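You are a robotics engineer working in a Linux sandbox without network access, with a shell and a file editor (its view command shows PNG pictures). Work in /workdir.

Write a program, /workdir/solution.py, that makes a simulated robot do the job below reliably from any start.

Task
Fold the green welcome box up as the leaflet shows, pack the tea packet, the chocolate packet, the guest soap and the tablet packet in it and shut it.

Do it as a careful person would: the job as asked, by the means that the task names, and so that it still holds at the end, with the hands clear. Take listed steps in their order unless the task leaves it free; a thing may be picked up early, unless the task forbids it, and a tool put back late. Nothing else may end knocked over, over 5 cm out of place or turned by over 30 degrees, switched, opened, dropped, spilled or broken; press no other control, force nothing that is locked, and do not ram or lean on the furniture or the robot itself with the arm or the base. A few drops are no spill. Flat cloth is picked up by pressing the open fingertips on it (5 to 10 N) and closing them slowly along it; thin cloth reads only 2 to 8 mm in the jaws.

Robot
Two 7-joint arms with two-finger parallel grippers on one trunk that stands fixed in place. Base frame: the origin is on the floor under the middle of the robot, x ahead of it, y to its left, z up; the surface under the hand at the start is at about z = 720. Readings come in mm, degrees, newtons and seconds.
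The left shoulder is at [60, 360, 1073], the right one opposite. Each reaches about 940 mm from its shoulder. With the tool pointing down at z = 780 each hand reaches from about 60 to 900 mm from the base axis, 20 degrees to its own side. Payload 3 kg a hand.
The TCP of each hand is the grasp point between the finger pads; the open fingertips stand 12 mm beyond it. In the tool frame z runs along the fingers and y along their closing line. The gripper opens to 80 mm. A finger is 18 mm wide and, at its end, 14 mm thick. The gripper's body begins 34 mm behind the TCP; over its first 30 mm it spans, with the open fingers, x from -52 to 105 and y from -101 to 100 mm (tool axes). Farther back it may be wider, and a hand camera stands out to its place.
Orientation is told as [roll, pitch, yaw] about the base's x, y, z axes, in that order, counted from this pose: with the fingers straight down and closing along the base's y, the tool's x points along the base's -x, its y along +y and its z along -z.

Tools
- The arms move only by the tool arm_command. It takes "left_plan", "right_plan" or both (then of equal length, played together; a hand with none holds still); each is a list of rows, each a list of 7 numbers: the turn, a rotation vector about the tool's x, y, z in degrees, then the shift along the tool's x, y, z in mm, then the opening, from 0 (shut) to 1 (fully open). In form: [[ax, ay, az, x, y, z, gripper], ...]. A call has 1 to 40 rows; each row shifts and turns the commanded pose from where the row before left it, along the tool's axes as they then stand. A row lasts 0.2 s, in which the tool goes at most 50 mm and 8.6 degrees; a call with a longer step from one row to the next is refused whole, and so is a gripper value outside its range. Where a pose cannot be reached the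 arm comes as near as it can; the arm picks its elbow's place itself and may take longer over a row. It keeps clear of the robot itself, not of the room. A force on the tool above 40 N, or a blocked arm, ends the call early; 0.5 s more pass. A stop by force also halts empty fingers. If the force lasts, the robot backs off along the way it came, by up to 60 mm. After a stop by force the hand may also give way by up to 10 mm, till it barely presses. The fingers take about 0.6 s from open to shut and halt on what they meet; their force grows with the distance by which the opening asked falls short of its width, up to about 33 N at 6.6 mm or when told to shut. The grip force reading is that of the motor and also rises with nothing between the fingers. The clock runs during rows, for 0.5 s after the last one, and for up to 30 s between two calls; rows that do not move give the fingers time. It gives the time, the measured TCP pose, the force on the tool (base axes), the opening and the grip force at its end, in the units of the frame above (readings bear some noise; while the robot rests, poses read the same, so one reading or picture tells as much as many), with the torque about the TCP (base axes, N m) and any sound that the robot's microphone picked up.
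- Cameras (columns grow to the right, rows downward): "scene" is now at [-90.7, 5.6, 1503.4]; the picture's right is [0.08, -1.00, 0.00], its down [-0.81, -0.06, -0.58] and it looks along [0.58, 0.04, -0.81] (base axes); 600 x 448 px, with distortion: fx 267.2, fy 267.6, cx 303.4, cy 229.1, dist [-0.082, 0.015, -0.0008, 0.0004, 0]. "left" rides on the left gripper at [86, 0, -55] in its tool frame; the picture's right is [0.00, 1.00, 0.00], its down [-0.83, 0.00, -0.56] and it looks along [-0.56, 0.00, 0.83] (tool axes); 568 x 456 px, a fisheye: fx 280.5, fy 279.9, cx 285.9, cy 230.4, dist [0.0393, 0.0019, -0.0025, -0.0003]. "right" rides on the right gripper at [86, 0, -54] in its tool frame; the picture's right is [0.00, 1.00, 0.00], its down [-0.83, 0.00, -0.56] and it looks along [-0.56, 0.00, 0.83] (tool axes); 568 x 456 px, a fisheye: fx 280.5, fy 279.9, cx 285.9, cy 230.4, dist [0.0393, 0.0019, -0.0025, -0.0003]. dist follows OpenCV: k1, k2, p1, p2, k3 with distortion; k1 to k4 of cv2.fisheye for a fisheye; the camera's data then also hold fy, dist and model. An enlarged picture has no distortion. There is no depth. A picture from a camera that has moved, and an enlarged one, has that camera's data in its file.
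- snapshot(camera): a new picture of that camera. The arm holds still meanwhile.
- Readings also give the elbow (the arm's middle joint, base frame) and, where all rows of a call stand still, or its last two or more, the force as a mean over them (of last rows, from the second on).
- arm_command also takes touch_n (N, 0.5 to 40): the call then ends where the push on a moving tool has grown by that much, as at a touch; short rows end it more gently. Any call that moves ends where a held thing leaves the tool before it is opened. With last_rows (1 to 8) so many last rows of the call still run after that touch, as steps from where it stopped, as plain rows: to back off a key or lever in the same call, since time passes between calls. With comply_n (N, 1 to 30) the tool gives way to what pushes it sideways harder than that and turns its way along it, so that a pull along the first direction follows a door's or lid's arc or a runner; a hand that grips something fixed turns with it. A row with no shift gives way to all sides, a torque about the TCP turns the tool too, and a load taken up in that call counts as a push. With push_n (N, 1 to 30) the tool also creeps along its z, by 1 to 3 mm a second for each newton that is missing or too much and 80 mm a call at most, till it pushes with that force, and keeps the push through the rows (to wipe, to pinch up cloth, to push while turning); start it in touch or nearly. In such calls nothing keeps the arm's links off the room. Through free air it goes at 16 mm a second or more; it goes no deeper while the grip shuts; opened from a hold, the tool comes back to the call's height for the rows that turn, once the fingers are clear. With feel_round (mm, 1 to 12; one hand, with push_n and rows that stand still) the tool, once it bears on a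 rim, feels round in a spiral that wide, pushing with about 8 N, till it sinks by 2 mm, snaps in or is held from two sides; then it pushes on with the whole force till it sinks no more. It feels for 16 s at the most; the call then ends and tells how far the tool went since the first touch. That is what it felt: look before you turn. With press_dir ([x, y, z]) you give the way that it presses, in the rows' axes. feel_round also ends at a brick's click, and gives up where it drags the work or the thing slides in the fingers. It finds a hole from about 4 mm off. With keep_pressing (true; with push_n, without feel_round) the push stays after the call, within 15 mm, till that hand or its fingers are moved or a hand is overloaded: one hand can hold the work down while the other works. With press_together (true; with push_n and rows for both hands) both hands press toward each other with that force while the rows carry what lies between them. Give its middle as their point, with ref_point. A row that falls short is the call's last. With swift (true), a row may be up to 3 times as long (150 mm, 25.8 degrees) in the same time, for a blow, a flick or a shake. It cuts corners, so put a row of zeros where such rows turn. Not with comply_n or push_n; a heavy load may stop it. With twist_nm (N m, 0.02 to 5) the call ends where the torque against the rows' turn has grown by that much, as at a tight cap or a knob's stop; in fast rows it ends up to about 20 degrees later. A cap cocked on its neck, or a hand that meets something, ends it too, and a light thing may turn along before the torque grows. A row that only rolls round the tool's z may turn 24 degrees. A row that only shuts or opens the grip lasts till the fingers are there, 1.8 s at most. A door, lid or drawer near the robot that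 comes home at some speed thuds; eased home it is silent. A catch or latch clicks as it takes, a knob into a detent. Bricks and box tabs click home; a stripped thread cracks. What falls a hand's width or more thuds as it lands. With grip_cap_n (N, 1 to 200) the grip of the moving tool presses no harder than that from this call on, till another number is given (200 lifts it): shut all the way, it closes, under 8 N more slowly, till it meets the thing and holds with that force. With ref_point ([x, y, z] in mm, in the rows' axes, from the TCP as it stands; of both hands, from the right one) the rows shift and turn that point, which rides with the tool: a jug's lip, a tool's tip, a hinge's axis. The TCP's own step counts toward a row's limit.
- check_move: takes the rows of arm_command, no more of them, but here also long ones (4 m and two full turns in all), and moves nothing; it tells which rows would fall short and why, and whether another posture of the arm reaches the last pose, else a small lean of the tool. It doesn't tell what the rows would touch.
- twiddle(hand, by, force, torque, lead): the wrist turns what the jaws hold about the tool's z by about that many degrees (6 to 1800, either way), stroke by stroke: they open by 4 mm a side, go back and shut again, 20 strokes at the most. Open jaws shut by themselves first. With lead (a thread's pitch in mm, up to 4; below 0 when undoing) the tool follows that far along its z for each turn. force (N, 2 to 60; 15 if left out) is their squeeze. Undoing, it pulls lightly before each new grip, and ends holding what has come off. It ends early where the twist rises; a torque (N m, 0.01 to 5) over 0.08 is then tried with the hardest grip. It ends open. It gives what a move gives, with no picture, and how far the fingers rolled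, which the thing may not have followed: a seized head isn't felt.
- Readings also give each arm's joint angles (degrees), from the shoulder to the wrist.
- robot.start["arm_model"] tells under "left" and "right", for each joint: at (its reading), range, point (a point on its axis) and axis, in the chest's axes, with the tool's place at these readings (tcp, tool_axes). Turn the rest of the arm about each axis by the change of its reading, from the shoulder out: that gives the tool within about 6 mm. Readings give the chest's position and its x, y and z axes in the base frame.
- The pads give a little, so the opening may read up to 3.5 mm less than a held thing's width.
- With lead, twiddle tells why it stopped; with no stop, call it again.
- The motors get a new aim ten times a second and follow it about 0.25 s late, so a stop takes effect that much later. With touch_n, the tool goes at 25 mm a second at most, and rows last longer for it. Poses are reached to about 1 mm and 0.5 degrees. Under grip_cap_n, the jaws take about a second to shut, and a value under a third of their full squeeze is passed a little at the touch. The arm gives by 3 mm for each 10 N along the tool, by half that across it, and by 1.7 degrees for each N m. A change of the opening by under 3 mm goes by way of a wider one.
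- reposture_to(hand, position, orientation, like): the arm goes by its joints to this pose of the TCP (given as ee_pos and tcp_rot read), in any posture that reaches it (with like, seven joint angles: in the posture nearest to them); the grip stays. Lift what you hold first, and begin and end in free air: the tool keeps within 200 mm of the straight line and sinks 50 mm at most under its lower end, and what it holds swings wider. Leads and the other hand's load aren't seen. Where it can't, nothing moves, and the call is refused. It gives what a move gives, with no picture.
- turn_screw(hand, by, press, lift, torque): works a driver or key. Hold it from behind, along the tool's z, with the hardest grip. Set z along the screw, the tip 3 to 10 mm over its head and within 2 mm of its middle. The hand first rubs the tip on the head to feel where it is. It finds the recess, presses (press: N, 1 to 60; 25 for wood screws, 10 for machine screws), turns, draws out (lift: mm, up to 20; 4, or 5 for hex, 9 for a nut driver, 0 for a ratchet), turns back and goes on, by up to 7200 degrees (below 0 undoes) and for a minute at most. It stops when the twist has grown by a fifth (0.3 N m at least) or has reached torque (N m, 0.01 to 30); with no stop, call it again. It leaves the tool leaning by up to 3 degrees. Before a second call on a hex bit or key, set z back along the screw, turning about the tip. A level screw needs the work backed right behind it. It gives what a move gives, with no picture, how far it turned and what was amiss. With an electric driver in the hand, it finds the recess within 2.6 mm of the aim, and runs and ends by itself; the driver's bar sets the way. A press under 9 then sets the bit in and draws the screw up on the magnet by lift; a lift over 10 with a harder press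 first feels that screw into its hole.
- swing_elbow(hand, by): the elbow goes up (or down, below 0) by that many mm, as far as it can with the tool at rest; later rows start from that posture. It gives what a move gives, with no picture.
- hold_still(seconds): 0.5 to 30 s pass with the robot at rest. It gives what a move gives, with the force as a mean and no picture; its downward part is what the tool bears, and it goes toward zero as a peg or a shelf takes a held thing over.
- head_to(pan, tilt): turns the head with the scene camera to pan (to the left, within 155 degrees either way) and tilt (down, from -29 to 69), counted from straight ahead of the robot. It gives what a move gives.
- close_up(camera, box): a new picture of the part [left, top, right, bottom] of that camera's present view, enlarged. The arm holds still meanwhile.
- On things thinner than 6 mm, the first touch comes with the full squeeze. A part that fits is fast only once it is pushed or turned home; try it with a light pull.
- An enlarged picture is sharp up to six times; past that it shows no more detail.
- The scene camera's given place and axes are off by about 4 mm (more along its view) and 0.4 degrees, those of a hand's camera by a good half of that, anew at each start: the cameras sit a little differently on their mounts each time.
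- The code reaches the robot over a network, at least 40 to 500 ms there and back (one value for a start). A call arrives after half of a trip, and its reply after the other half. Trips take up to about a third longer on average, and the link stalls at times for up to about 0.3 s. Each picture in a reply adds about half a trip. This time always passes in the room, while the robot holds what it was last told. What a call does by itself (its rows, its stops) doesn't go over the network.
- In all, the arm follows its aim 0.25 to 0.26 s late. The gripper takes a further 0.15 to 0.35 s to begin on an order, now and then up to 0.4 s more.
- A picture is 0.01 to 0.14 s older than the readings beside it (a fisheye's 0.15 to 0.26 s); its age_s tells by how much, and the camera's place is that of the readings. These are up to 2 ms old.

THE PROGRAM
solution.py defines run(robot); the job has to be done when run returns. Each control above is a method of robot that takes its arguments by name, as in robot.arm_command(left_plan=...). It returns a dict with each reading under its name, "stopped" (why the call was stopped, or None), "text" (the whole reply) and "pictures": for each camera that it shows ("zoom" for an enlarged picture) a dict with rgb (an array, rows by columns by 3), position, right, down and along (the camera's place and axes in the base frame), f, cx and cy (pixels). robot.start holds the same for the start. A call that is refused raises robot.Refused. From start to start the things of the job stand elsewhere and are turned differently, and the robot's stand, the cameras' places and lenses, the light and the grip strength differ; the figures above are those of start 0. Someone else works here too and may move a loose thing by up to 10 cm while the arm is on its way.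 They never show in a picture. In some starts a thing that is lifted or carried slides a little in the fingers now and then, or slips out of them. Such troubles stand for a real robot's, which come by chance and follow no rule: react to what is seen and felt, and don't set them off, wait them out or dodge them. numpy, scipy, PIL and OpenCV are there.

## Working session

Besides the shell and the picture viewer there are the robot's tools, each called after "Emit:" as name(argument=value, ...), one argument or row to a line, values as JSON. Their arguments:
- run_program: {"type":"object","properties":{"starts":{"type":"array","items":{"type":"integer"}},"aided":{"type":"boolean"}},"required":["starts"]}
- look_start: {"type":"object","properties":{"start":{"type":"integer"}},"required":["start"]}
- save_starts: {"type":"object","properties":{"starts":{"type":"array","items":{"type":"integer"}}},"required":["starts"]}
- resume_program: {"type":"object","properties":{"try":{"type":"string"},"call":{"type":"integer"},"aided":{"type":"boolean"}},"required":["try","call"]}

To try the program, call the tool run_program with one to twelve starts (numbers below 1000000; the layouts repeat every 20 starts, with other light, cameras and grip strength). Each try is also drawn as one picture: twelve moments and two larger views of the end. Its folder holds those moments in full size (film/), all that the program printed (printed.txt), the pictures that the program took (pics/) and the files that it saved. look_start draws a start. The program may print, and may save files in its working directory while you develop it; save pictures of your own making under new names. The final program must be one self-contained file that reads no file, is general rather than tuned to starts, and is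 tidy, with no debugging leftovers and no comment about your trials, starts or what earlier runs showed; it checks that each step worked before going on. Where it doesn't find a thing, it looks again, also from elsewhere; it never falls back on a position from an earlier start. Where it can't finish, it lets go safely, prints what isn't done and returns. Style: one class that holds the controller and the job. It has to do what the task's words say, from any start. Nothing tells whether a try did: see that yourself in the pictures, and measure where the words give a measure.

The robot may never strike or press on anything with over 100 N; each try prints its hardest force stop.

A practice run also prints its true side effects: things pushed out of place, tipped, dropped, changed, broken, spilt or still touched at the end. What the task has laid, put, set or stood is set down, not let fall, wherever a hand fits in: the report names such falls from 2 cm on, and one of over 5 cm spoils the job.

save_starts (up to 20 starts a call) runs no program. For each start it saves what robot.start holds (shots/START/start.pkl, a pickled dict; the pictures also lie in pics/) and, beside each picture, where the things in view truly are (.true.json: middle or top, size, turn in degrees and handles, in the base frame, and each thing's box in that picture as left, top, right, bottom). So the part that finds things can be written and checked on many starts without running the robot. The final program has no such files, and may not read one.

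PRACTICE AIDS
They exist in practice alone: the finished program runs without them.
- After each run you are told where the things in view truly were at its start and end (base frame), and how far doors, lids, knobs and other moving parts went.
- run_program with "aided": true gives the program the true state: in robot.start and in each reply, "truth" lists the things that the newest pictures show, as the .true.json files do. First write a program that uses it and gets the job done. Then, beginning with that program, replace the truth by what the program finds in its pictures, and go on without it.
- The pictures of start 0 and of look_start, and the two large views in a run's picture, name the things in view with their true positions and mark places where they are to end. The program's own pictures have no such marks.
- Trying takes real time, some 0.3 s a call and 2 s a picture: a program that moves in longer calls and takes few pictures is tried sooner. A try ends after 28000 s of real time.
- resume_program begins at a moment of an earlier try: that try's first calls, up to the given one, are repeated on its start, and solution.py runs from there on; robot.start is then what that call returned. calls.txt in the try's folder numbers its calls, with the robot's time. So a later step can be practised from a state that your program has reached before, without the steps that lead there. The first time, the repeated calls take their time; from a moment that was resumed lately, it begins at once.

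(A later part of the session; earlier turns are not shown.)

```bash
cd /workdir/dev; wc -l src/*.py; cat mk2.sh mk3.sh sm.sh; cat src/a_head.py src/i_job.py
```

```text
  174 src/a_head.py
  149 src/b_pictures.py
  243 src/c_motion.py
  185 src/d_sight.py
  127 src/e_room.py
  135 src/f_packets.py
  303 src/g_walls.py
  122 src/h_lid.py
   97 src/i_job.py
 1535 total
#!/bin/bash
cd /workdir/dev; cat src/*.py > /tmp/core.py
if [ $# -gt 0 ]; then cat /tmp/core.py arm0.py x_base.py "$@" > ../solution.py; else cp /tmp/core.py ../solution.py; fi
python3 -m py_compile ../solution.py && python3 -m pyflakes ../solution.py 2>/dev/null | head
#!/bin/bash
# mk3.sh [stop step] [run call]
cd /workdir/dev; : > /tmp/opt.py
[ -n "$1" ] && echo "STOP = '$1'" >> /tmp/opt.py
[ -n "$2" ] && echo "STATE = '$(cat ../runs/$2/state_$3.txt)'" >> /tmp/opt.py
./mk2.sh x3.py /tmp/opt.py
#!/bin/bash
/workdir/dev/sum.sh $1 300 | grep -v "packets\|head error" | sed 's/ real [0-9]* clicks 0//; s/ real [0-9]*//; s/\[ */[/g; s/  */ /g; s/RuntimeError: //; s/the force on the tool passed its limit/F/; s/(the readings.*//; s/^STEP //; s/ call / #/' | awk '/ #[0-9]/{printf "%s |",$0; next} {print}' | cut -c1-${2:-230}
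"""Folds the green welcome box from its flat blank, packs the four packets and shuts it.

Lengths are in mm and angles in degrees. The box frame has its origin on the table under the
middle of the bottom panel, u toward the lid, v to the left and z up. A side is +1 (left) or -1
(right): hand poses are written for the left hand and mirrored for the right one. A pose is
(position, axes, finger gap), and None leaves that part as it is.
"""
from collections import Counter
from functools import partial
from itertools import permutations

import cv2
import numpy as np
from scipy.ndimage import maximum_filter1d
from scipy.optimize import nnls
from scipy.spatial.transform import Rotation

LEFT, RIGHT = 1, -1
HAND = {LEFT: "left", RIGHT: "right"}
TABLE = 720.0
UP = np.array([0.0, 0.0, 1.0])
FINGERS_DOWN = np.diag([-1.0, 1.0, -1.0])
STAY = (None, None, None)
TIP = (0, 0, 12)
HAND_CAMERA = (86, 0, -55)
SURE_MATCH = 0.6
TRIES = 5
PATIENCE = 2400  # seconds after which no further step is begun
STANDING = 50  # the least bend of a wall that counts as folded up
FOLDING_X = 505.0  # both arms reach every side of the box here
REST = {side: np.array([470.0, 290.0 * side, 1010.0]) for side in HAND}
ELBOW_LIMIT = -430.0  # there is a wall on the robot's right

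# Joint angles near which the arm has room for each kind of work.
POSTURES = {
    "plain": (10, -15, -5, 149, 0, 45, 10),
    "bottom hold": (-13, 62, 56, 119, -48, 52, -108),
    "side hold": (19, 14, 5, 147, 58, 20, -122),
    "front edge": (22, 13, 18, 148, 16, 14, -65),
    "front push": (56, 24, 3, 154, -14, 2, 74),
    "flap edge": (56, 14, -21, 120, 6, 48, 31),
    "ears": (50, 22, -36, 142, 79, 47, -132),
    "side edge": (30, 27, -11, 140, 20, 14, -89),
    "pinch": (48, 14, -12, 142, 80, 27, -126),
    "inward pinch": (55, 14, -10, 144, 120, 17, 14),
    "upright pinch": (36, 12, 7, 144, -3, 24, -44),
    "lid push": (20, 15, 10, 130, 0, 40, 20),
    "roll": (-34, 18, 45, 149, 24, 17, -14),
    "wing": (24, 20, -13, 135, 85, 62, 30),
    "flap": (24, 8, -13, 137, 81, 61, 41),
    "lid clamp": (30, 14, -18, 138, 88, 56, 34),
    "backstop": (-13, 50, 48, 99, -8, 64, -142),
    "tuck": (66, 8, -14, 144, 55, 7, 13),
}

# The way of a fingertip round the ears: (u, v, z) and the hand's lean (back, out, yaw).
BACK_EAR = [(76, 190, 45, 0, 35, -75), (76, 136, 30, 0, 35, -75), (52, 140, 28, 0, 30, -74),
            (38, 136, 31, 0, 29, -67), (26, 126, 32, 0, 27, -56), (18, 113, 32, 0, 23, -44),
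            (15, 97, 32, -1, 20, -32), (17, 82, 32, -4, 17, -20), (25, 66, 35, -8, 20, -8)]
BETWEEN_EARS = [(26, 150, 50, 0, 27, -56), (10, 180, 110, 0, 27, -30), (-85, 180, 90, -18, 30, 20)]
FRONT_EAR = [(-85, 175, 50, -18, 30, 20), (-82, 131, 28, -18, 30, 20), (-63, 130, 32, -15, 30, 18),
             (-51, 125, 34, -11, 30, 16), (-41, 116, 37, -7, 30, 13), (-31, 105, 38, -3, 30, 5),
             (-20, 93, 38, 0, 30, 0), (-19, 80, 38, 0, 30, 0), (-26, 67, 36, 0, 30, 0)]
AFTER_EARS = [(-22, 120, 42, 0, 30, 0), (-22, 150, 110, 0, 20, 0)]

# The way of a fingertip behind a wing: the wing's bend, the distance from its crease, the hand's turn.
WING = [(-25, 40, 0), (0, 36, 0), (20, 36, 0), (40, 36, 4), (60, 36, 10), (80, 36, 16), (100, 36, 22),
        (110, 37, 26), (120, 28, 28), (134, 28, 28)]

# name: (length, width, height), in the order of packing.
PACKETS = {
    "tea packet": (70, 50, 22),
    "chocolate packet": (80, 42, 17),
    "guest soap": (62, 40, 19),
    "tablet packet": (78, 34, 18),
}

# The colour of each packet as a range of (hue, saturation, value); the soap has none.
TINTS = {
    "tea packet": ((18, 150, 50), (32, 255, 255)),
    "chocolate packet": ((150, 110, 30), (184, 255, 255)),
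    "tablet packet": ((88, 110, 30), (103, 255, 255)),
}

# The panels of the blank: parent, hinge (u for the middle ones, v for those at the sides) and
# outline (the left half for the middle ones).
MIDDLE_PANELS = {
    "bottom": (None, 0, [(-56.5, 98.3), (56.5, 98.3)]),
    "front": ("bottom", -56.5, [(-104, 0), (-107, 8), (-114.9, 11), (-114.9, 95), (-56.5, 95)]),
    "back": ("bottom", 56.5, [(56.5, 95), (115.5, 95)]),
    "lid": ("back", 115.5, [(115.5, 87), (225, 87)]),
    "flap": ("lid", 225, [(225, 81), (255, 81), (266, 78), (274, 70), (277, 59)]),
}
SIDE_PANELS = {
    "front ear": ("front", 95, [(-59.5, 95), (-59.5, 146), (-98, 146), (-112, 122), (-112, 95)]),
    "back ear": ("back", 95, [(59.5, 95), (59.5, 146), (98, 146), (112, 122), (112, 95)]),
    "wing": ("lid", 87, [(118, 87), (122, 100), (130, 111), (145, 124), (163, 135), (199, 135), (217, 87)]),
    "outer": ("bottom", 98.3, [(-56.5, 98.3), (-56.5, 157.4), (56.5, 157.4), (56.5, 98.3)]),
    "top": ("outer", 157.4, [(-52.5, 157.4), (-52.5, 164.2), (52.5, 164.2), (52.5, 157.4)]),
    "inner": ("top", 164.2, [(-52.5, 164.2), (-50.5, 219.2), (50.5, 219.2), (52.5, 164.2)]),
}

# What is not green on a panel: height over it, outline and how much green is left there.
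LID_PRINT = [(-2, [(162, -33), (139, 13), (162, 33)], 0), (-2, [(170, -58), (170, 58), (186, 58), (186, -58)], 0.5)]
CONTENTS = [(40, [(-42, -58), (-42, 58), (36, 58), (36, -58)], 0.3)]

# The hull of the flat blank, and the point about which it turns in the least room.
BLANK_HULL = np.array([(-115, -146), (-55, -224), (55, -224), (277, -81),
                       (277, 81), (55, 224), (-55, 224), (-115, 146)], float)
BLANK_MIDDLE = np.array([56.0, 0.0])
FRICTION_RADIUS = 140.0

# Where a fingertip can push the flat blank: a point of its edge and the edge's inward normals.
PUSH_POINTS = [(np.array([u, v * side]), np.array(normals) * (1, side)) for side in HAND for u, v, normals in (
    (56.5, 145.5, [(-1, 0), (0, -1)]), (-56.5, 145.5, [(1, 0), (0, -1)]), (-114.9, 85, [(1, 0)]),
    (180, 135, [(0, -1)]), (245, 81, [(0, -1)]), (277.4, 45, [(-1, 0)]))]


def sin(angle):
    return np.sin(np.radians(angle))


def cos(angle):
    return np.cos(np.radians(angle))


def vec(*values):
    return np.array(values, float)


def spin(axes, *angles):
    """The product of turns about the named axes, taken from left to right."""
    result = np.eye(3)
    for axis, angle in zip(axes, angles):
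        i, j = {"x": (1, 2), "y": (2, 0), "z": (0, 1)}[axis]
        factor = np.eye(3)
        factor[[i, i, j, j], [i, j, i, j]] = cos(angle), -sin(angle), sin(angle), cos(angle)
        result = result @ factor
    return result


def lean(back=0, out=0, yaw=0):
    """A hand turned by yaw whose wrist leans toward the lid (back) and to its own side (out)."""
    return spin("yxz", back, -out, yaw)


def steps(start, end, size):
    """Values from just after start up to end, no more than size apart."""
    return np.linspace(start, end, int(np.ceil(abs(end - start) / size)) + 1)[1:]


def wrap(angle, period=360):
    return (angle + period / 2) % period - period / 2


def chain(lengths, bends):
    """The far end (outward, upward) and the slope of panels hinged one after the other."""
    slopes = np.cumsum(bends)
    return np.dot(lengths, cos(slopes)), np.dot(lengths, sin(slopes)), slopes[-1]


def placed(points, place):
    """Points of a thing's own plane, on the table where the thing lies at (x, y, yaw)."""
    return np.asarray(points, float) @ spin("z", place[2])[:2, :2].T + place[:2]


def rectangle(half_length, half_width):
    return np.array([(-1, -1), (1, -1), (1, 1), (-1, 1)]) * vec(half_length, half_width)


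def overlap(first, second):
    """Whether two convex outlines share some area."""
    return cv2.intersectConvexConvex(np.float32(first), np.float32(second))[0] > 1


    # ---- The job

    def sides_begun(self):
        """Whether a side wall is up, which hides the ears and may push the other walls outward."""
        return max(self.bends["outer", side] for side in HAND) > 25

    def working_place(self):
        if self.bends["back"] > STANDING or self.sides_begun():
            return vec(min(FOLDING_X, self.limit(205)), 0, 0)
        if self.bends["front"] > STANDING:
            return vec(max(self.flap_limit() - 12, self.table_edge + 70), 0, 0)
        return self.starting_place()

    def out_of_place(self):
        """Whether the box lies too far from where the next step can be done."""
        x, y, yaw = self.place - self.working_place()
        if self.bends["back"] > STANDING:
            return not -30 < x < 15 or abs(y) > 30 or abs(yaw) > 6
        if self.bends["front"] > STANDING:
            return not -40 < x < 12 or abs(y) > 25 or abs(yaw) > 4
        near = placed([(-128, 10), (-128, 40)], self.place)[:, 0].min()
        return (near < self.table_edge or not 350 < self.place[0] < 480 or abs(y) > 40 or abs(yaw) > 7
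                or self.leaflet_room(placed(BLANK_HULL, self.place)) < 8) and self.bends["front"] < 11

    def make_room(self):
        """Clears the folding place and brings the blank or the box onto it."""
        if not self.cleared:
            self.clear_table()
            self.cleared = True
        elif self.bends["front"] > STANDING:
            self.slide_box()
        else:
            self.slide_blank()

    def steps_left(self):
        """The steps that are not yet done, in order: name, action and the bends it should leave."""
        bends, square = self.bends, dict.fromkeys(("front", "back"), 90)
        job = [("lift the front edge", bends["front"] > 11, self.lift_front, {"front": 16}),
               ("fold the front wall", bends["front"] > STANDING, self.fold_front, {"front": 78}),
               ("fold the back wall", bends["back"] > STANDING, self.fold_back, {"back": 78, "lid": 15})]
        for side in HAND:
            ears = {(name, side): 68 for name in ("front ear", "back ear")}
            job.append((f"fold the {HAND[side]} ears", min(bends[ear] for ear in ears) > 45,
                        partial(self.fold_ears, side), ears))
        if self.sides_begun():
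            job = []
        movable = not all(done for _, done, _, _ in job)
        for side in (LEFT, RIGHT):
            job.append((f"raise the {HAND[side]} wall", bends["outer", side] > (28 if self.locked else 36),
                        partial(self.raise_side, side), {("outer", side): 48}))
        for side in (RIGHT, LEFT):
            wall = {(name, side): 90 for name in SIDE_PANELS if name != "wing"}
            job.append((f"roll in the {HAND[side]} wall", side in self.locked,
                        partial(self.roll_side, side), {**square, **wall}))
        job += [(f"pack the {name}", name in self.packed, partial(self.pack, name), {}) for name in PACKETS]
        lowered = bends["lid"] > 30
        job.append(("fold the flap", lowered or bends["flap"] > 30, self.fold_flap, {"flap": 47}))
        for side in HAND:
            job.append((f"fold the {HAND[side]} wing", lowered or bends["wing", side] > 55,
                        partial(self.fold_wing, side), {("wing", side): 72}))
        job.append(("lower the lid", lowered, self.lower_lid, {"lid": 42, ("wing", LEFT): 90, ("wing", RIGHT): 90}))
        job.append(("shut the lid", bends["lid"] > 84 and bends["flap"] > 80, self.tuck_flap, {"lid": 90, "flap": 90}))
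        if not self.cleared or movable and self.out_of_place():
            job.insert(0, ("make room", False, self.make_room, {}))
        return [(name, action, expected) for name, done, action, expected in job if not done]

    def attempt(self, name, action):
        try:
            action()
            self.park(LEFT, RIGHT)
            return True
        except (RuntimeError, self.robot.Refused) as trouble:
            print(f"Trouble while trying to {name}: {trouble}")
            self.let_go()
            return False

    def work(self):
        """Does one step after the other, looks whether it has worked, and tries it again if not."""
        if not any(self.attempt("find the blank", self.survey) for _ in range(3)):
            print("Nothing is done: the blank and the leaflet were not found.")
            return
        tries = Counter()
        while self.steps_left():
            name, action, expected = self.steps_left()[0]
            tries[name] += 1
            if tries[name] > (3 * TRIES if name == "make room" else TRIES) or self.reading["t"] > PATIENCE:
                print("Not done:", ", ".join(step[0] for step in self.steps_left()))
                return
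            self.attempt(name, action)
            self.attempt("look at the box", partial(self.look_at_box, expected))
            self.bends.update({name: 90.0 for name in CREASES if self.fixed(name)})
        print("The box is folded, packed and shut.")


def run(robot):
    BoxPacker(robot).work()
```

```bash
cd /workdir/dev; cat src/g_walls.py
```

```text
    # ---- Folding the walls

    def hold_down(self, side, spot, turn, posture):
        """Sets the open fingertips down on a flat panel, ready to press."""
        self.reach(side, self.pose(side, vec(*spot, 25), turn, 80, (9, 0, 12)), posture)
        self.sync(side)
        self.move(side, [self.pose(side, vec(*spot, 7), turn, 80, (9, 0, 12)), STAY], step=10)
        self.shift(side, -12 * UP, step=1, touch_n=2)

    def hold_side_panel(self, side):
        self.hold_down(side, (0, 190), lean(0, 25, -90), "side hold")

    def touch_table(self, side, pose, part):
        """Comes down from a pose just over the table until this part of the hand touches it."""
        self.settle(side, pose, step=10)
        self.sync(side)
        if not self.shift(side, -9 * UP, step=0.8, touch_n=1.5) or self.part_at(side, part)[2] > 2:
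            raise RuntimeError("the fingertip did not reach the table beside the edge")

    def lift_front(self):
        """Drags the front edge up by friction, twice, so that the crease stays a little bent."""
        part, inward = (0, 14, 12), self.toward(LEFT, (1, 0, 0))

        def drag(first, last, newtons):
            self.push(LEFT, [STAY] * 5, newtons, inward)
            start = self.aim[LEFT][0]
            self.push(LEFT, [(start + 58.5 * ((cos(first) - cos(angle)) * inward + (sin(angle) - sin(first)) * UP),
                              None, None) for angle in steps(first, last, 3)], newtons, inward)
            return start

        self.hold_down(RIGHT, (30, 0), lean(23, 0, 180), "bottom hold")
        self.reach(LEFT, self.pose(LEFT, vec(-120, 26, 25), lean(0, 0, -90), 0, part), "front edge")
        self.touch_table(LEFT, self.pose(LEFT, vec(-119, 26, 4), lean(0, 0, -90), 0, part), part)
        self.press(RIGHT, 26, -5)
        self.shift(LEFT, 2 * inward + 0.3 * UP, step=1)
        start = drag(0, 24, 10)
        for offsets in (((-7, 12),), ((-4, 1.5), (-1, 1.5))):
            self.move(LEFT, [(start + u * inward + z * UP, None, None) for u, z in offsets] + [STAY], step=8)
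            self.sync(LEFT)
        drag(7, 45, 8)
        self.move(LEFT, [(start - 11 * inward + 22 * UP, None, None), (start - 11 * inward + 70 * UP, None, None)],
                  step=15)
        self.withdraw(RIGHT, distance=30)

    def fold_front(self):
        """Pushes the front wall well past upright, for it springs back."""
        def behind(angle, clearance=0):
            tilt = np.interp(angle, (15, 60, 120, 170), (0, 25, 25, 10))
            radius, overlap_z = (45, 0) if angle > 90 - tilt else (58.5, 13.5)
            u = -56.5 - radius * cos(angle) - 1.5 * sin(angle) + overlap_z * sin(tilt) - clearance
            z = 1.5 + radius * sin(angle) - 1.5 * cos(angle) - overlap_z * cos(tilt)
            return self.pose(LEFT, vec(u, -40, max(z, 3)), lean(-tilt), 0, (-9, 0, 12))

        angle = self.bends["front"]
        self.hold_side_panel(RIGHT)
        self.reach(LEFT, behind(angle + 15, 25), "front push")
        self.settle(LEFT, behind(angle - 2, 5), step=10)
        self.press(RIGHT, 24, -2)
        self.move(LEFT, [behind(angle) for angle in steps(angle - 2, 137, 6)], step=8)
        self.wait(4)
        self.move(LEFT, [behind(angle) for angle in steps(137, 66, 11)] + [behind(66, 30)], step=10)
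        self.withdraw(RIGHT, distance=30)

    def lift_edge(self, side, edge, inward, yaw, gap, lead, posture, hold, newtons, height, twists, tilt):
        """Drags a flat edge up with one fingertip (lead, +1 or -1), then hands it over to the other, lower one."""
        lateral, half = lead * spin("z", yaw)[:, 1], gap / 2 + 14
        face = -9 * np.sign(inward @ spin("z", yaw)[:, 0])
        first = face, lead * half, 12
        roll = np.degrees(np.arcsin((height - 1.5 - 22 * sin(tilt)) / (2 * half)))
        pushing = self.toward(side, inward)

        def at(corner, rolled, twist, tilted=0):
            turns = Rotation.from_rotvec([twist * np.cross(lateral, inward), (1 - tilted) * np.cross(UP, inward),
                                          rolled * np.cross(lateral, UP)], degrees=True).as_matrix()
            return self.pose(side, corner, turns[0] @ turns[1] @ turns[2] @ spin("z", yaw), gap, first)

        corner = vec(*edge, 0) + half * lateral - 4 * inward
        self.reach(side, at(corner + 25 * UP, -1.5, twists[0]), posture)
        self.touch_table(side, at(corner + 4 * UP, -1.5, twists[0]), first)
        table = self.part_at(side, first)[2]
        hold()
        self.shift(side, 2 * pushing + 0.3 * UP, step=1)
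        self.push(side, [STAY] * 5, newtons, pushing)
        self.push(side, [at(vec(*self.part_at(side, first)[:2], table), -1.5, twists[0]), STAY], newtons, pushing)
        corner = self.part_at(side, first)
        self.push(side, [at(corner + share * height * (UP + share * inward / 12), share * (roll + 1.5) - 1.5, twists[0],
                            share * tilt) for share in steps(0, 1, 0.25)], newtons, pushing, step=3)
        corner = self.part_at(side, first)
        self.push(side, [at(corner, roll, twists[1] + 2.5, tilt),
                         at(corner - 2 * half * sin(2.5) * inward, roll, twists[1], tilt)], newtons, pushing, turn=2)

    def fold_back(self):
        """Raises the back wall with the lid, by the edge of the flap, and bends it well past upright.

        The finger leans under the edge and lets it slide down, or friction would buckle the lid's crease."""
        lid = self.bends["lid"] if self.bends["lid"] > 9 else 0

        def far_edge(angle):
            strain = min(angle / 14, 1)
            return chain((59, 109.5, 52.4), (angle, lid + (12 + 0.6 * lid) * strain, 3.5 * strain))

        def behind(angle, clearance=0):
            u, z, slope = far_edge(angle)
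            tilt = np.interp(angle, (5, 14, 25, 45, 80), (15, 22, 28, 28, 0))
            along = vec(cos(max(slope, 90 - tilt)), 0, sin(max(slope, 90 - tilt)))
            beyond = min(np.interp(angle, (5, 22, 35, 60), (27, 14, 14, 20)), z - 3)
            edge = vec(56.5 + u + clearance + np.interp(angle, (35, 60), (error, 0)), np.interp(angle, (45, 80), (30, 50)), z)
            hand = spin("z", np.interp(angle, (5, 20), (2, 5))) @ lean(tilt, np.interp(angle, (14, 45), (18, 8)))
            return self.pose(LEFT, edge - beyond * along, hand, 60, (9 + beyond / 15, 44, 12))

        def swing(first, last, size):
            return [behind(angle) for angle in steps(first, last, size)]

        self.hold_side_panel(RIGHT)
        first = error = 0
        if lid:
            self.reach(LEFT, behind(0, 16), "flap edge")
            self.settle(LEFT, behind(0, 8))
            self.press(RIGHT, 27, 2)
        else:
            self.lift_edge(LEFT, (277.4, -8), vec(-1, 0, 0), 0, 60, -1, "flap edge",
                           lambda: self.press(RIGHT, 27, 2), 2.8, 35, (3.5, -2), 15)
            first, error = 5, (self.measured(LEFT)[0] - behind(5)[0]) @ self.toward(LEFT, (1, 0, -0.27))
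        self.move(LEFT, swing(first, 14, 0.7) + swing(14, 35, 1.5), step=15)
        self.move(LEFT, swing(35, 140, 4), step=15)
        self.wait(5)
        self.move(LEFT, swing(140, 58, 6), step=30)
        self.shift(LEFT, 50 * UP)
        self.withdraw(RIGHT, distance=30)

    def is_raised(self, side):
        return self.bends["outer", side] > 15 and side not in self.locked

    def front_pose(self, side, radius, gap, angle=90):
        """The leaning hand astride the front wall, with the fingertips this far from its crease.

        Its camera points inward where a raised side wall leaves no room outside."""
        point = vec(-56.5 - radius * cos(angle), 62, 1.5 + radius * sin(angle))
        return self.pose(side, point, lean(angle - 90, 30, 90 if self.is_raised(side) else -90), gap)

    def pinch_front(self, side, angle=90):
        """Takes the box by its front wall, held at this angle, and sets it square at its working place."""
        radius = 47 if self.packed else 37
        self.place[:2] -= 45 * (cos(self.bends["front"]) - cos(angle)) * self.axes()[:2, 0]
        position, axes, gap = self.front_pose(side, 100, 38, angle)
        outside = self.toward(side, (0, 50 if self.packed else 0, 0))  # round the flap
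        self.reach(side, (position + outside, axes, gap), "inward pinch" if self.is_raised(side) else "pinch")
        self.move(side, [self.front_pose(side, radius + 12, 38, angle), STAY], step=15)
        self.sync(side)
        self.move(side, [self.front_pose(side, radius, 38, angle), STAY], step=15)
        self.grip(side, 0, grip_cap_n=200)
        if not 1 < self.gap(side) < 5:
            raise RuntimeError("the front wall is not between the fingers")
        self.place = self.working_place()
        self.settle(side, self.front_pose(side, radius, 0, angle), step=12, turn=4)

    def slide_box(self):
        self.pinch_front(LEFT)
        self.withdraw(LEFT, 38, 80)

    def fold_ears(self, side):
        """Bends the back ear and then the front ear inward, each between the open fingers."""
        def fork(*points):
            return [self.pose(side, vec(*point[:3]), lean(*point[3:]), 80, (0, 40, 12)) for point in points]

        self.hold_side_panel(-side)
        self.reach(side, *fork((76, 215, 90, 0, 35, -75)), "ears")
        self.press(-side, 24)
        for path, way_out in ((BACK_EAR, BACK_EAR[:-5:-1] + BETWEEN_EARS), (FRONT_EAR, FRONT_EAR[:-4:-1] + AFTER_EARS)):
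            self.move(side, fork(*path), step=14)
            self.wait(3)
            self.move(side, fork(*way_out), step=25)
            self.sync(side)
        self.withdraw(-side, distance=30)

    def raise_side(self, side):
        """Lifts a side panel by its edge and folds its outer wall up against the ears."""
        rests = np.array([self.bends[name, side] for name in ("outer", "top", "inner")])
        flat = chain((59.1, 6.75, 59.5), rests)[1] < 14
        rests *= not flat

        def behind(angle, clearance=0):
            strain = np.clip((angle - rests[0]) / 14, 0, 1)
            v, z, slope = chain((59.1, 6.75, 59.5), np.r_[angle, rests[1:] + strain * (7.2 + 0.4 * rests[1:])])
            tilt = np.interp(angle + rests[1], (8, 14, 25, 80), (15, 21, 28, 33))
            along = vec(0, cos(max(slope, 90 - tilt)), sin(max(slope, 90 - tilt)))
            beyond = min(np.interp(angle - rests[0], (8, 22), (20, 12)) + np.interp(angle, (55, 78), (0, 32)), z - 3)
            edge = vec(np.interp(angle, (46, 62), (38, -15)), 98.3 + v + clearance + np.interp(angle, (35, 60), (error, 0)), z)
            hand = spin("zxyz", np.interp(angle, (8, 20), (1.5, -1.5)), -tilt, np.interp(angle, (14, 50), (20, 0)), -90)
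            return self.pose(side, edge - beyond * along, hand, 28, (-9 - beyond / 15, 28, 12))

        def swing(first, last, size):
            return [behind(angle) for angle in steps(first, last, size)]

        self.pinch_front(-side, 90 if self.locked else 70)
        first, error = rests[0], 0
        if flat:
            self.lift_edge(side, (13, 219.2), vec(0, -1, 0), -90, 28, -1, "side edge",
                           lambda: self.press(-side, 14), 3.2, 26, (8, 1.5), 15)
            first, error = 8, (self.measured(side)[0] - behind(8)[0]) @ self.toward(side, (0, 1, -0.27))
        else:
            self.reach(side, behind(first, 25), "side edge")
            self.settle(side, behind(first, 8))
            self.press(-side, 14)
        self.move(side, swing(first, first + 10, 1) + swing(first + 10, first + 30, 2) + swing(first + 30, 84, 4), step=15)
        self.move(side, swing(84, 101, 2), step=15)
        self.wait(3)
        self.move(side, swing(101, 40, 7), step=25)
        self.shift(side, self.toward(side, (0, 30, 30)))
        self.withdraw(-side, 38, 80)

    def brace(self, side):
        """Holds the front wall square, with the palm on the ears so that they keep the back wall up too."""
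        def behind_lid(u, z, v=50):
            return self.pose(-side, vec(u, v, z), lean(), 0)

        self.pinch_front(side, 74)
        self.move(side, [self.front_pose(side, 37, 0, 82), STAY], step=3, turn=4)
        self.grip(side, 7)
        self.move(side, [self.front_pose(side, 18, 7, 82)], step=1, touch_n=2)
        self.grip(side, 0, grip_cap_n=200)
        u, _, z = self.part_at(side)
        radius = np.hypot(u + 56.5, z - 1.5)
        self.reach(-side, behind_lid(60, 260, 200), "lid push")
        self.move(-side, [behind_lid(160, 260), behind_lid(160, 190)])
        self.move(-side, [behind_lid(52, 195), STAY], step=15)
        self.move(side, [self.front_pose(side, radius, 0, 93.5), STAY, STAY], step=3, turn=3)
        self.press(side, 14)
        self.move(-side, [behind_lid(100, 195)], step=8)
        self.move(-side, [behind_lid(110, 260), behind_lid(0, 260, 200)])

    def roll_side(self, side):
        """Rolls the inner wall over the ears and down into the box, until its tabs click home.

        The top crease is bent first, from close by: left stiff, it would keep the tabs out of their slots."""
        def on_inner_wall(bends, radius):
            v, z, slope = chain((59.1, 6.75, radius), bends)
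            return vec(-10, 98.3 + v + 1.5 * sin(slope), 1.5 + z - 1.5 * cos(slope))

        def pushing(bends, radius):
            point = on_inner_wall(bends, radius)
            if sum(bends) < 70:
                point = on_inner_wall(bends, 55) - (55 - radius) * vec(0, sin(20), cos(20))
            return self.pose(side, point, lean(0, 20), 52, (0, -40, 12))

        def hooking(bends, radius, out):
            point = on_inner_wall(bends, radius)
            gap = (99.8 - point[1]) / cos(out)
            return self.pose(side, point, lean(0, out), gap, (0, -gap / 2, 12))

        def squeezing(width, z, out, gap):
            return self.pose(side, vec(-10, 99.8, z), lean(0, out), gap, (0, width / 2, 12))

        def cradling(angle, gap):
            point = vec(-10, 98.3 + 48 * cos(angle) + 1.5 * sin(angle), 1.5 + 48 * sin(angle) - 1.5 * cos(angle))
            return self.pose(side, point, lean(0, 30), gap, (0, gap / 2, 12))

        outer = self.bends["outer", side]
        if self.locked or outer > 80:
            self.pinch_front(-side)
            self.press(-side, 14)
        else:
            self.brace(-side)
        angle = np.clip(outer - 20, 26, 40)
        if self.bends["top", side] + self.bends["inner", side] > 40:
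            path = [cradling(bend, 80) for bend in (angle + 8, 60, 75, 90)] + [cradling(90, 55), STAY]
        else:
            path = [pushing(bends, 43) for bends in ((angle, 0, 0), (angle + 9, 1, 1), (50, 4, 4), (65, 8, 8),
                                                     (80, 10, 10), (92, 12, 12), (92, 30, 15))]
            path += [pushing((92, 45, 18), 47), hooking((90, 60, 20), 39, 20), STAY]
        self.reach(side, (path[0][0] + self.toward(side, (0, 15, 30)), *path[0][1:]), "roll")
        self.move(side, path[:1], step=15)
        self.sync(side)
        self.move(side, path[1:], step=10)
        self.bends.update({("top", side): 48, ("inner", side): 40})
        self.move(side, [hooking((90, 62, 14), 12, 20), STAY, STAY], step=4)
        self.move(side, [hooking((90, 88, 14), 11, 20), hooking((90, 114, 14), 10, 20), STAY, STAY], step=3)
        self.move(side, [hooking((90, 98, 25), 26, 15), hooking((90, 94, 38), 42, 9), hooking((90, 90, 50), 42, 3),
                         STAY], step=4, turn=3)
        self.move(side, [squeezing(31, 22, 0, 31), STAY, squeezing(24, 22, 0, 24)], step=4)
        for z in (24, 26, 28, 30):
            self.move(side, [squeezing(13, z, 0, 0), STAY, STAY, squeezing(12, z + 1, 2, 0), STAY,
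                             squeezing(11, z + 1, 0, 0), STAY], step=3, turn=2)
            if self.gap(side) < 11.5:
                break
        else:
            raise RuntimeError("the inner wall does not come up to the ears")
        self.sync(side)
        self.move(side, [squeezing(self.gap(side), self.part_at(side)[2], 0, 0), STAY, STAY], grip_cap_n=10)
        for rocking in (0, 2, 4):
            axes, along = self.aim[side][1], self.axes()[:, 0]
            rock = [(None, Rotation.from_rotvec(turn * rocking * along, degrees=True).as_matrix() @ axes, None)
                    for turn in (1, 1, -1, -1, 0)]
            self.push(side, [STAY] * 5 + rock, 28 + rocking / 2, -UP, turn=2)
            self.push(side, [STAY] * 3, 3, -UP)
            if self.clicks > 1:
                break
        if self.clicks:
            self.locked.add(side)
            self.clicks = 0
        self.withdraw(side, 48)
        self.withdraw(-side, 36, 80)
```

```bash
cd /workdir/dev; cat src/b_pictures.py src/c_motion.py
```

```text
def list_panels():
    """All panels, parents first: parent, hinge axis and offset, outline and which edges are cut."""
    panels = {}
    for name, (parent, hinge, half) in MIDDLE_PANELS.items():
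        panels[name] = parent, 0, hinge, np.vstack([half, np.array(half[::-1]) * (1, -1)])
    for side in HAND:
        for name, (parent, hinge, outline) in SIDE_PANELS.items():
            parent = (parent, side) if parent in SIDE_PANELS else parent
            panels[name, side] = parent, 1, hinge * side, np.array(outline) * (1, side)
    for name, (parent, axis, hinge, outline) in panels.items():
        cut = np.ones(len(outline), bool)
        for other, (other_parent, other_axis, other_hinge, *_) in panels.items():
            if name in (other, other_parent) and other_parent:
                on_hinge = outline[:, other_axis] == other_hinge
                cut &= ~(on_hinge & np.roll(on_hinge, -1))
        panels[name] = parent, axis, hinge, outline, cut
    return panels


PANELS = list_panels()
CREASES = list(PANELS)[1:]


def project(picture, points):
    """The pixels at which a picture without distortion shows these points."""
    local = (points - picture["position"]) @ np.transpose([picture[axis] for axis in ("right", "down", "along")])
    return local[..., :2] / np.maximum(local[..., 2:], 1) * picture["f"] + (picture["cx"], picture["cy"])


def corrected(picture, error):
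    """The picture with its camera shifted by error[:3] and turned by error[3:] about the folding place."""
    turn, pivot = spin("xyz", *error[3:]), vec(FOLDING_X, 0, TABLE)
    return dict(picture, position=pivot + error[:3] + turn @ (picture["position"] - pivot),
                **{axis: turn @ picture[axis] for axis in ("right", "down", "along")})


def overhead(picture, place, reach, height=0, cell=2):
    """The picture redrawn as a map of a level square about a place, and the (x, y) of its cells."""
    ticks = np.arange(-reach, reach + 1, cell)
    spots = placed(np.dstack(np.meshgrid(ticks, ticks, indexing="ij")), place)
    pixels = project(picture, np.dstack([spots, np.full(spots.shape[:2], TABLE + height)]))
    return cv2.remap(picture["rgb"], np.float32(pixels), None, cv2.INTER_LINEAR, None, cv2.BORDER_REPLICATE), spots


def greenness(rgb):
    red, green, blue = np.float32(rgb).transpose(2, 0, 1)
    return np.clip(np.minimum((green - red) / (green + red + 12) / 0.1 - 0.2,
                              (green - blue) / (green + blue + 12) / 0.06 + 0.5), 0, 1)


def tinted(rgb, name):
    hsv = cv2.cvtColor(rgb, cv2.COLOR_RGB2HSV)
    hsv[..., 0][hsv[..., 0] < 5] += 180
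    return np.float32(cv2.inRange(hsv, *TINTS[name]) > 0)


def panel_frames(place, bends):
    """For each panel, the turn and the shift that take its flat outline into the base frame."""
    frames = {None: (spin("z", place[2]), vec(*place[:2], TABLE + 1.5))}
    for name, (parent, axis, hinge, _, _) in PANELS.items():
        turn = spin("yx"[axis], bends.get(name, 0) * np.sign(hinge) * (-1, 1)[axis])
        pivot = np.eye(3)[axis] * hinge
        above, origin = frames[parent]
        frames[name] = above @ turn, above @ (pivot - turn @ pivot) + origin
    return frames


def draw_box(picture, place, bends, packed=False, zoom=2):
    """How green each pixel of the picture would be with the box at this place and bent like this."""
    frames = panel_frames(place, bends)
    layers = []
    for name, (_, _, _, outline, cut) in PANELS.items():
        turn, origin = frames[name]
        facing = np.sign((picture["position"] - origin) @ turn[:, 2])
        middle = outline @ turn[:, :2].T + origin
        near, far = middle + 1.5 * facing * turn[:, 2], middle - 1.5 * facing * turn[:, 2]
        edges = np.stack([near, far, np.roll(far, -1, 0), np.roll(near, -1, 0)], 1)
        shapes = [(edges[~cut], 1), (edges[cut], 0.15), (near[None], 1)]
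        marks = LID_PRINT if name == "lid" else CONTENTS if name == "bottom" and packed else []
        shapes += [(np.array([[(u, v, height) for u, v in mark]]) @ turn.T + origin, green)
                   for height, mark, green in marks if height * facing > 0]
        layers.append((((near - picture["position"]) @ picture["along"]).min(), shapes))
    canvas = np.zeros(np.int32(zoom * np.array(picture["rgb"].shape[:2])), np.uint8)
    for _, shapes in sorted(layers, key=lambda layer: -layer[0]):
        for polygons, green in shapes:
            pixels = np.rint(((project(picture, polygons) + 0.5) * zoom - 0.5) * 16).astype(np.int32)
            cv2.fillPoly(canvas, list(pixels), int(255 * green), shift=4)
    return canvas


def mismatch(picture, drawing, scale):
    """The difference between a drawing and the picture's green, blurred to a scale."""
    size = picture["green"].shape[1] // scale, picture["green"].shape[0] // scale
    drawn, seen, counts = (cv2.resize(image, size, interpolation=cv2.INTER_AREA)
                           for image in (drawing, picture["green"], picture["counts"]))
    return cv2.GaussianBlur((drawn / np.float32(255) - seen) * counts, (0, 0), 1).ravel() * scale ** 1.5


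def fit(residual, start, nudges, stiffness=0.0, scales=(8, 4, 2)):
    """Damped least squares from coarse to fine; stiffness holds each value toward its start."""
    values, nudges = np.array(start, float), np.array(nudges, float)
    springs = np.diag(np.broadcast_to(stiffness, values.shape) ** 2)
    for scale in scales:
        def cost(trial):
            return np.sum(residual(trial, scale) ** 2) + (trial - start) @ springs @ (trial - start)

        for _ in range(8):
            now = residual(values, scale)
            slopes = np.array([residual(values + nudge, scale) - residual(values - nudge, scale)
                               for nudge in np.diag(nudges) * scale / 2]) / (nudges[:, None] * scale)
            normal, pull = slopes @ slopes.T + springs, slopes @ now + springs @ (values - start)
            trials = [values - share * np.linalg.solve(normal + np.diag(damping / nudges ** 2), pull)
                      for damping, share in ((1, 0), (0.1, 1), (1, 1), (1, 2), (5, 1), (5, 3), (50, 1), (50, 3))]
            costs = [cost(trial) for trial in trials]
            values = trials[np.argmin(costs)]
            if min(costs) > 0.99 * costs[0]:
                break
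    return values


def match_packet(picture, name, spot, reach, allowed=lambda spots: 1):
    """The score and the place of the best match for a packet within reach of a spot of the table."""
    length, width, height = PACKETS[name]
    best = 0, None
    for yaw in range(0, 180, 4):
        score = 1
        for level in (0, height):
            view, spots = overhead(picture, vec(*spot[:2], yaw), reach + 50, level)
            colours = cv2.GaussianBlur(np.log(np.float32(view) + 20), (0, 0), 0.6)
            toward_camera = placed(picture["position"][:2] - spots, vec(0, 0, -yaw))
            for axis, (apart, long) in enumerate(((length, width), (width, length))):
                contrast = np.minimum(np.linalg.norm(np.gradient(colours, axis=axis), axis=2) / 0.12, 1)
                line = cv2.blur(contrast, (long // 2, 1)[::1 - 2 * axis]) + 0.01
                low, high = np.roll(line, apart // 4, axis), np.roll(line, apart // 4 - apart // 2, axis)
                score *= low * high if level else 0.2 + 0.8 * np.where(toward_camera[..., axis] < 0, low, high)
        top, around = (width // 2, length // 2), (width // 2 + 12, length // 2 + 12)
        shares = {other: cv2.blur(tinted(view, other), around if other == name else top) for other in TINTS}
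        if name in TINTS:
            own = np.minimum(shares.pop(name) / 0.06, 1)
        else:
            own = cv2.blur(view[..., 1], top) > 0.65 * np.median(view[..., 1])
        foreign = sum(shares.values()) + cv2.blur(greenness(view), top) / 3
        score = (score ** 0.2 * own * np.maximum(1 - 4 * foreign, 0) * allowed(spots))[25:-25, 25:-25]
        row, column = np.unravel_index(score.argmax(), score.shape)
        if score[row, column] > best[0]:
            best = score[row, column], vec(*spots[row + 25, column + 25], yaw)
    return best



class BoxPacker:
    """The controller of both arms and the job of folding, packing and shutting the box."""

    def __init__(self, robot):
        self.robot = robot
        self.reading = robot.start
        self.arms = {side: robot.start["arm_model"][HAND[side]] for side in HAND}
        self.aim = {}
        self.pressing = set()
        self.clicks = 0
        for side in HAND:
            self.aim[side] = (*self.measured(side), min(80.0, self.gap(side)))
        self.staging = dict(REST)  # where each arm took its posture
        self.arrival_gap = dict.fromkeys(HAND, 80.0)
        self.carried = None  # the side whose hand holds a packet
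        self.place = None  # the box's (x, y, yaw)
        self.bends = dict.fromkeys(CREASES, 0.0)
        self.packets = {}  # the (x, y, yaw) of each packet on the table
        self.locked = set()  # the sides whose inner wall is home
        self.cleared = False
        self.packed = []
        self.stacks = {side: [] for side in HAND}
        self.table_edge = None
        self.leaflet = None  # a point of its foot and the direction away from the robot
        self.head_view = None
        self.head_error = np.zeros(6)
        self.other_green = None  # a head picture and what is green in it besides the box

    # ---- Moving the arms

    def measured(self, side):
        roll, pitch, yaw = self.reading[HAND[side] + "_tcp_rot"]
        return vec(*self.reading[HAND[side] + "_ee_pos"]), spin("zyx", yaw, pitch, roll) @ FINGERS_DOWN

    def gap(self, side):
        return self.reading[HAND[side] + "_grip_width"]

    def force(self, side):
        return vec(*self.reading[HAND[side] + "_force"])

    def sync(self, side):
        """Takes the measured pose as the one from which the next move starts."""
        self.aim[side] = (*self.measured(side), self.aim[side][2])

    def move_both(self, paths, step=40, turn=8, **options):
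        """Takes each hand through its list of poses; tells whether a touch or a slip ended it."""
        tracks = {side: [self.aim[side]] for side in paths}
        for poses in zip(*paths.values()):
            legs, count = {}, 1
            for side, pose in zip(paths, poses):
                start = tracks[side][-1]
                end = [old if new is None else new for old, new in zip(start, pose)]
                twist = Rotation.from_matrix(start[1].T @ end[1]).as_rotvec()
                legs[side] = start, end, twist
                rows = max(np.linalg.norm(end[0] - start[0]) / step, np.degrees(np.linalg.norm(twist)) / turn)
                count = max(count, int(np.ceil(rows - 1e-6)))
            for side, (start, end, twist) in legs.items():
                tracks[side] += [(start[0] + t * (end[0] - start[0]),
                                  start[1] @ Rotation.from_rotvec(t * twist).as_matrix(),
                                  start[2] + t * (end[2] - start[2])) for t in steps(0, count, 1) / count]
        self.pressing -= set(paths)
        for first in range(0, len(next(iter(tracks.values()))) - 1, 40):
            plans = {}
            for side, track in tracks.items():
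                part = track[first:first + 41]
                plans[HAND[side] + "_plan"] = [
                    np.r_[Rotation.from_matrix(a[1].T @ b[1]).as_rotvec(degrees=True),
                          a[1].T @ (b[0] - a[0]), np.clip(b[2] / 80, 0, 1)].tolist()
                    for a, b in zip(part, part[1:])]
            self.reading = self.robot.arm_command(**plans, **options)
            self.clicks += self.reading["text"].count("click")
            stop = self.reading["stopped"]
            short = "out of reach" in self.reading["text"]
            for side, track in tracks.items():
                goal = self.aim[side] = track[first:first + 41][-1]
                if stop or short or "push_n" in options:
                    self.sync(side)
                if short and not stop and np.linalg.norm(self.aim[side][0] - goal[0]) > 6:
                    raise RuntimeError("the arm cannot get there")
            if stop and "touch_n" not in options and "left the tool" not in stop:
                raise RuntimeError(stop)
            if stop:
                return True
        return False

    def move(self, side, path, **options):
        return self.move_both({side: path}, **options)

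    def shift(self, side, offset, **options):
        return self.move(side, [(self.aim[side][0] + offset, None, None)], **options)

    def grip(self, side, gap, **options):
        self.move(side, [(None, None, gap)], **options)

    def settle(self, side, pose, **options):
        """Moves to a pose and takes out the error that is left."""
        self.move(side, [pose, STAY], **options)
        self.sync(side)
        self.move(side, [pose, STAY], **options)

    def wait(self, seconds):
        self.reading = self.robot.hold_still(seconds=seconds)

    def push(self, side, path, newtons, direction, **options):
        """Follows a path while pushing along a direction of the base frame."""
        along = self.aim[side][1].T @ direction
        self.move(side, path, push_n=float(newtons), press_dir=along.tolist(), **options)

    def press(self, side, newtons, forward=0, path=(STAY,) * 3, **options):
        """Presses down, and toward the lid by forward, and keeps pressing."""
        self.sync(side)
        wanted = self.axes() @ vec(forward, 0, -newtons)
        fingers = self.aim[side][1][:, 2]
        direction = wanted + (wanted @ fingers) * fingers  # the arm gives twice as much along the fingers
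        direction /= np.linalg.norm(direction)
        self.push(side, path, wanted @ direction, direction, keep_pressing=True, **options)
        self.pressing.add(side)

    def ease(self, side):
        """Takes a kept push away gently."""
        if side in self.pressing:
            self.push(side, [STAY] * 3, 3, -UP)

    def joint_pose(self, side, joints):
        """The tool's position, axes and Jacobian, and the elbow, at these joint angles (radians)."""
        model = self.arms[side]
        chest = vec(*self.reading["chest position"])
        axes, points = np.array(model["axis"]), np.array(model["point"]) + chest
        turns = Rotation.from_rotvec(axes * (joints - np.radians(model["at"]))[:, None]).as_matrix()
        turned, moved = np.eye(3), np.zeros(3)
        for i, point in enumerate(points.copy()):
            axes[i], points[i] = turned @ axes[i], turned @ point + moved
            moved = moved + turned @ (point - turns[i] @ point)
            turned = turned @ turns[i]
        tool = turned @ (model["tcp"] + chest) + moved
        jacobian = np.vstack([np.cross(axes, tool - points).T / 300, axes.T])
        return tool, turned @ np.transpose(model["tool_axes"]), jacobian, points[3]

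    def joints_for(self, side, position, axes, joints, rounds=6):
        """The joint angles near the given ones that put the tool at this pose."""
        for _ in range(rounds):
            now, now_axes, jacobian, _ = self.joint_pose(side, joints)
            error = np.r_[(position - now) / 300, Rotation.from_matrix(axes @ now_axes.T).as_rotvec()]
            if np.abs(error).max() < 1e-4:
                break
            change = jacobian.T @ np.linalg.solve(jacobian @ jacobian.T + 1e-4 * np.eye(6), error)
            joints = joints + change * min(1, 0.3 / np.abs(change).max())
            joints = np.clip(joints, *np.radians(self.arms[side]["range"]).T)
        return joints

    def reposture(self, side, position, axes, joints):
        angles = Rotation.from_matrix(axes @ FINGERS_DOWN).as_euler("xyz", degrees=True)
        self.reading = self.robot.reposture_to(hand=HAND[side], position=position.tolist(),
                                               orientation=angles.tolist(), like=np.degrees(joints).tolist())
        self.sync(side)
        if self.reading["stopped"]:
            raise RuntimeError(self.reading["stopped"])

    def park(self, *sides, rest=None):
        """Takes hands up and aside into the plain posture, out of the head camera's view of the box."""
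        for side in sides:
            self.ease(side)
            self.sync(side)
            now, goal = self.aim[side][0], REST[side] if rest is None else rest
            if np.linalg.norm(now - goal) > 10:
                if now[2] < REST[side][2] - 10:
                    self.move(side, [(vec(*now[:2], max(now[2], 880)), None, None), (self.staging[side], None, None)],
                              step=49)
                self.reposture(side, goal, FINGERS_DOWN, np.radians(POSTURES["plain"]))
                self.staging[side] = REST[side]

    def reach(self, side, pose, posture):
        """Changes the arm's posture high up and aside, then comes down to a pose from above."""
        self.park(side)
        position, axes, gap = pose
        above = vec(*position[:2], max(position[2], 880))
        aside = vec(np.clip(above[0], 420, 560), side * np.clip(side * above[1] + 50, 190, 260), REST[side][2])
        joints = self.joints_for(side, position, axes, np.radians(POSTURES[posture]), rounds=40)
        for point in np.linspace(position, above, 16):
            joints = self.joints_for(side, point, axes, joints)
        for point in np.linspace(above, aside, 30):
            staging = vec(*point[:2], aside[2])
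            joints = self.joints_for(side, staging, axes, joints)
            if self.joint_pose(side, joints)[3][1] < ELBOW_LIMIT:
                break
        self.arrival_gap[side], self.staging[side] = gap, staging
        self.reposture(side, staging, axes, joints)
        self.move(side, [(above, axes, gap), pose], step=49)

    def withdraw(self, side, gap=None, distance=70):
        """Opens the fingers to a gap, if one is given, and draws the hand back along them."""
        self.ease(side)
        if gap is not None:
            self.grip(side, gap, grip_cap_n=200)
        self.sync(side)
        self.shift(side, -distance * self.aim[side][1][:, 2], step=15)

    def let_go(self):
        """Sets down what is carried and gets both hands off whatever they touch."""
        free = set()
        for side in sorted(HAND, key=lambda side: side in self.pressing) * 3:
            try:
                self.sync(side)
                height = self.aim[side][0][2] - TABLE
                if self.carried == side and side not in free and self.gap(side) > 20:
                    self.shift(side, (14 - height) * UP, step=4, touch_n=2)
                if height < 240 and side not in free:
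                    self.withdraw(side, self.arrival_gap[side])
                free.add(side)
                self.park(side)
            except (RuntimeError, self.robot.Refused):
                self.pressing.discard(side)
        self.carried = None

    def axes(self):
        return spin("z", self.place[2])

    def on_table(self, point):
        """A point of the box frame in the base frame."""
        return vec(*self.place[:2], TABLE) + self.axes() @ point

    def toward(self, side, direction):
        """A direction of the box frame, mirrored to a side, in the base frame."""
        return self.axes() @ (direction * vec(1, side, 1))

    def pose(self, side, point, turn, gap, part=TIP):
        """The pose that puts a part of the hand (tool axes) at a point of the box frame."""
        mirror = np.diag([1.0, side, 1.0])
        axes = self.axes() @ mirror @ turn @ mirror @ FINGERS_DOWN
        return self.on_table(mirror @ point) - axes @ mirror @ part, axes, gap

    def part_at(self, side, part=TIP):
        """Where in the box frame, mirrored to the left side, a part of the hand is."""
        mirror = np.diag([1.0, side, 1.0])
        position, axes = self.measured(side)
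        return mirror @ self.axes().T @ (position + axes @ mirror @ part - self.on_table(np.zeros(3)))

    @staticmethod
    def upright(spot, height, yaw, gap):
        """The pose with the fingers straight down and their tips this high over a spot of the table."""
        return vec(spot[0], spot[1], TABLE + height + 12), spin("z", yaw) @ FINGERS_DOWN, gap
```

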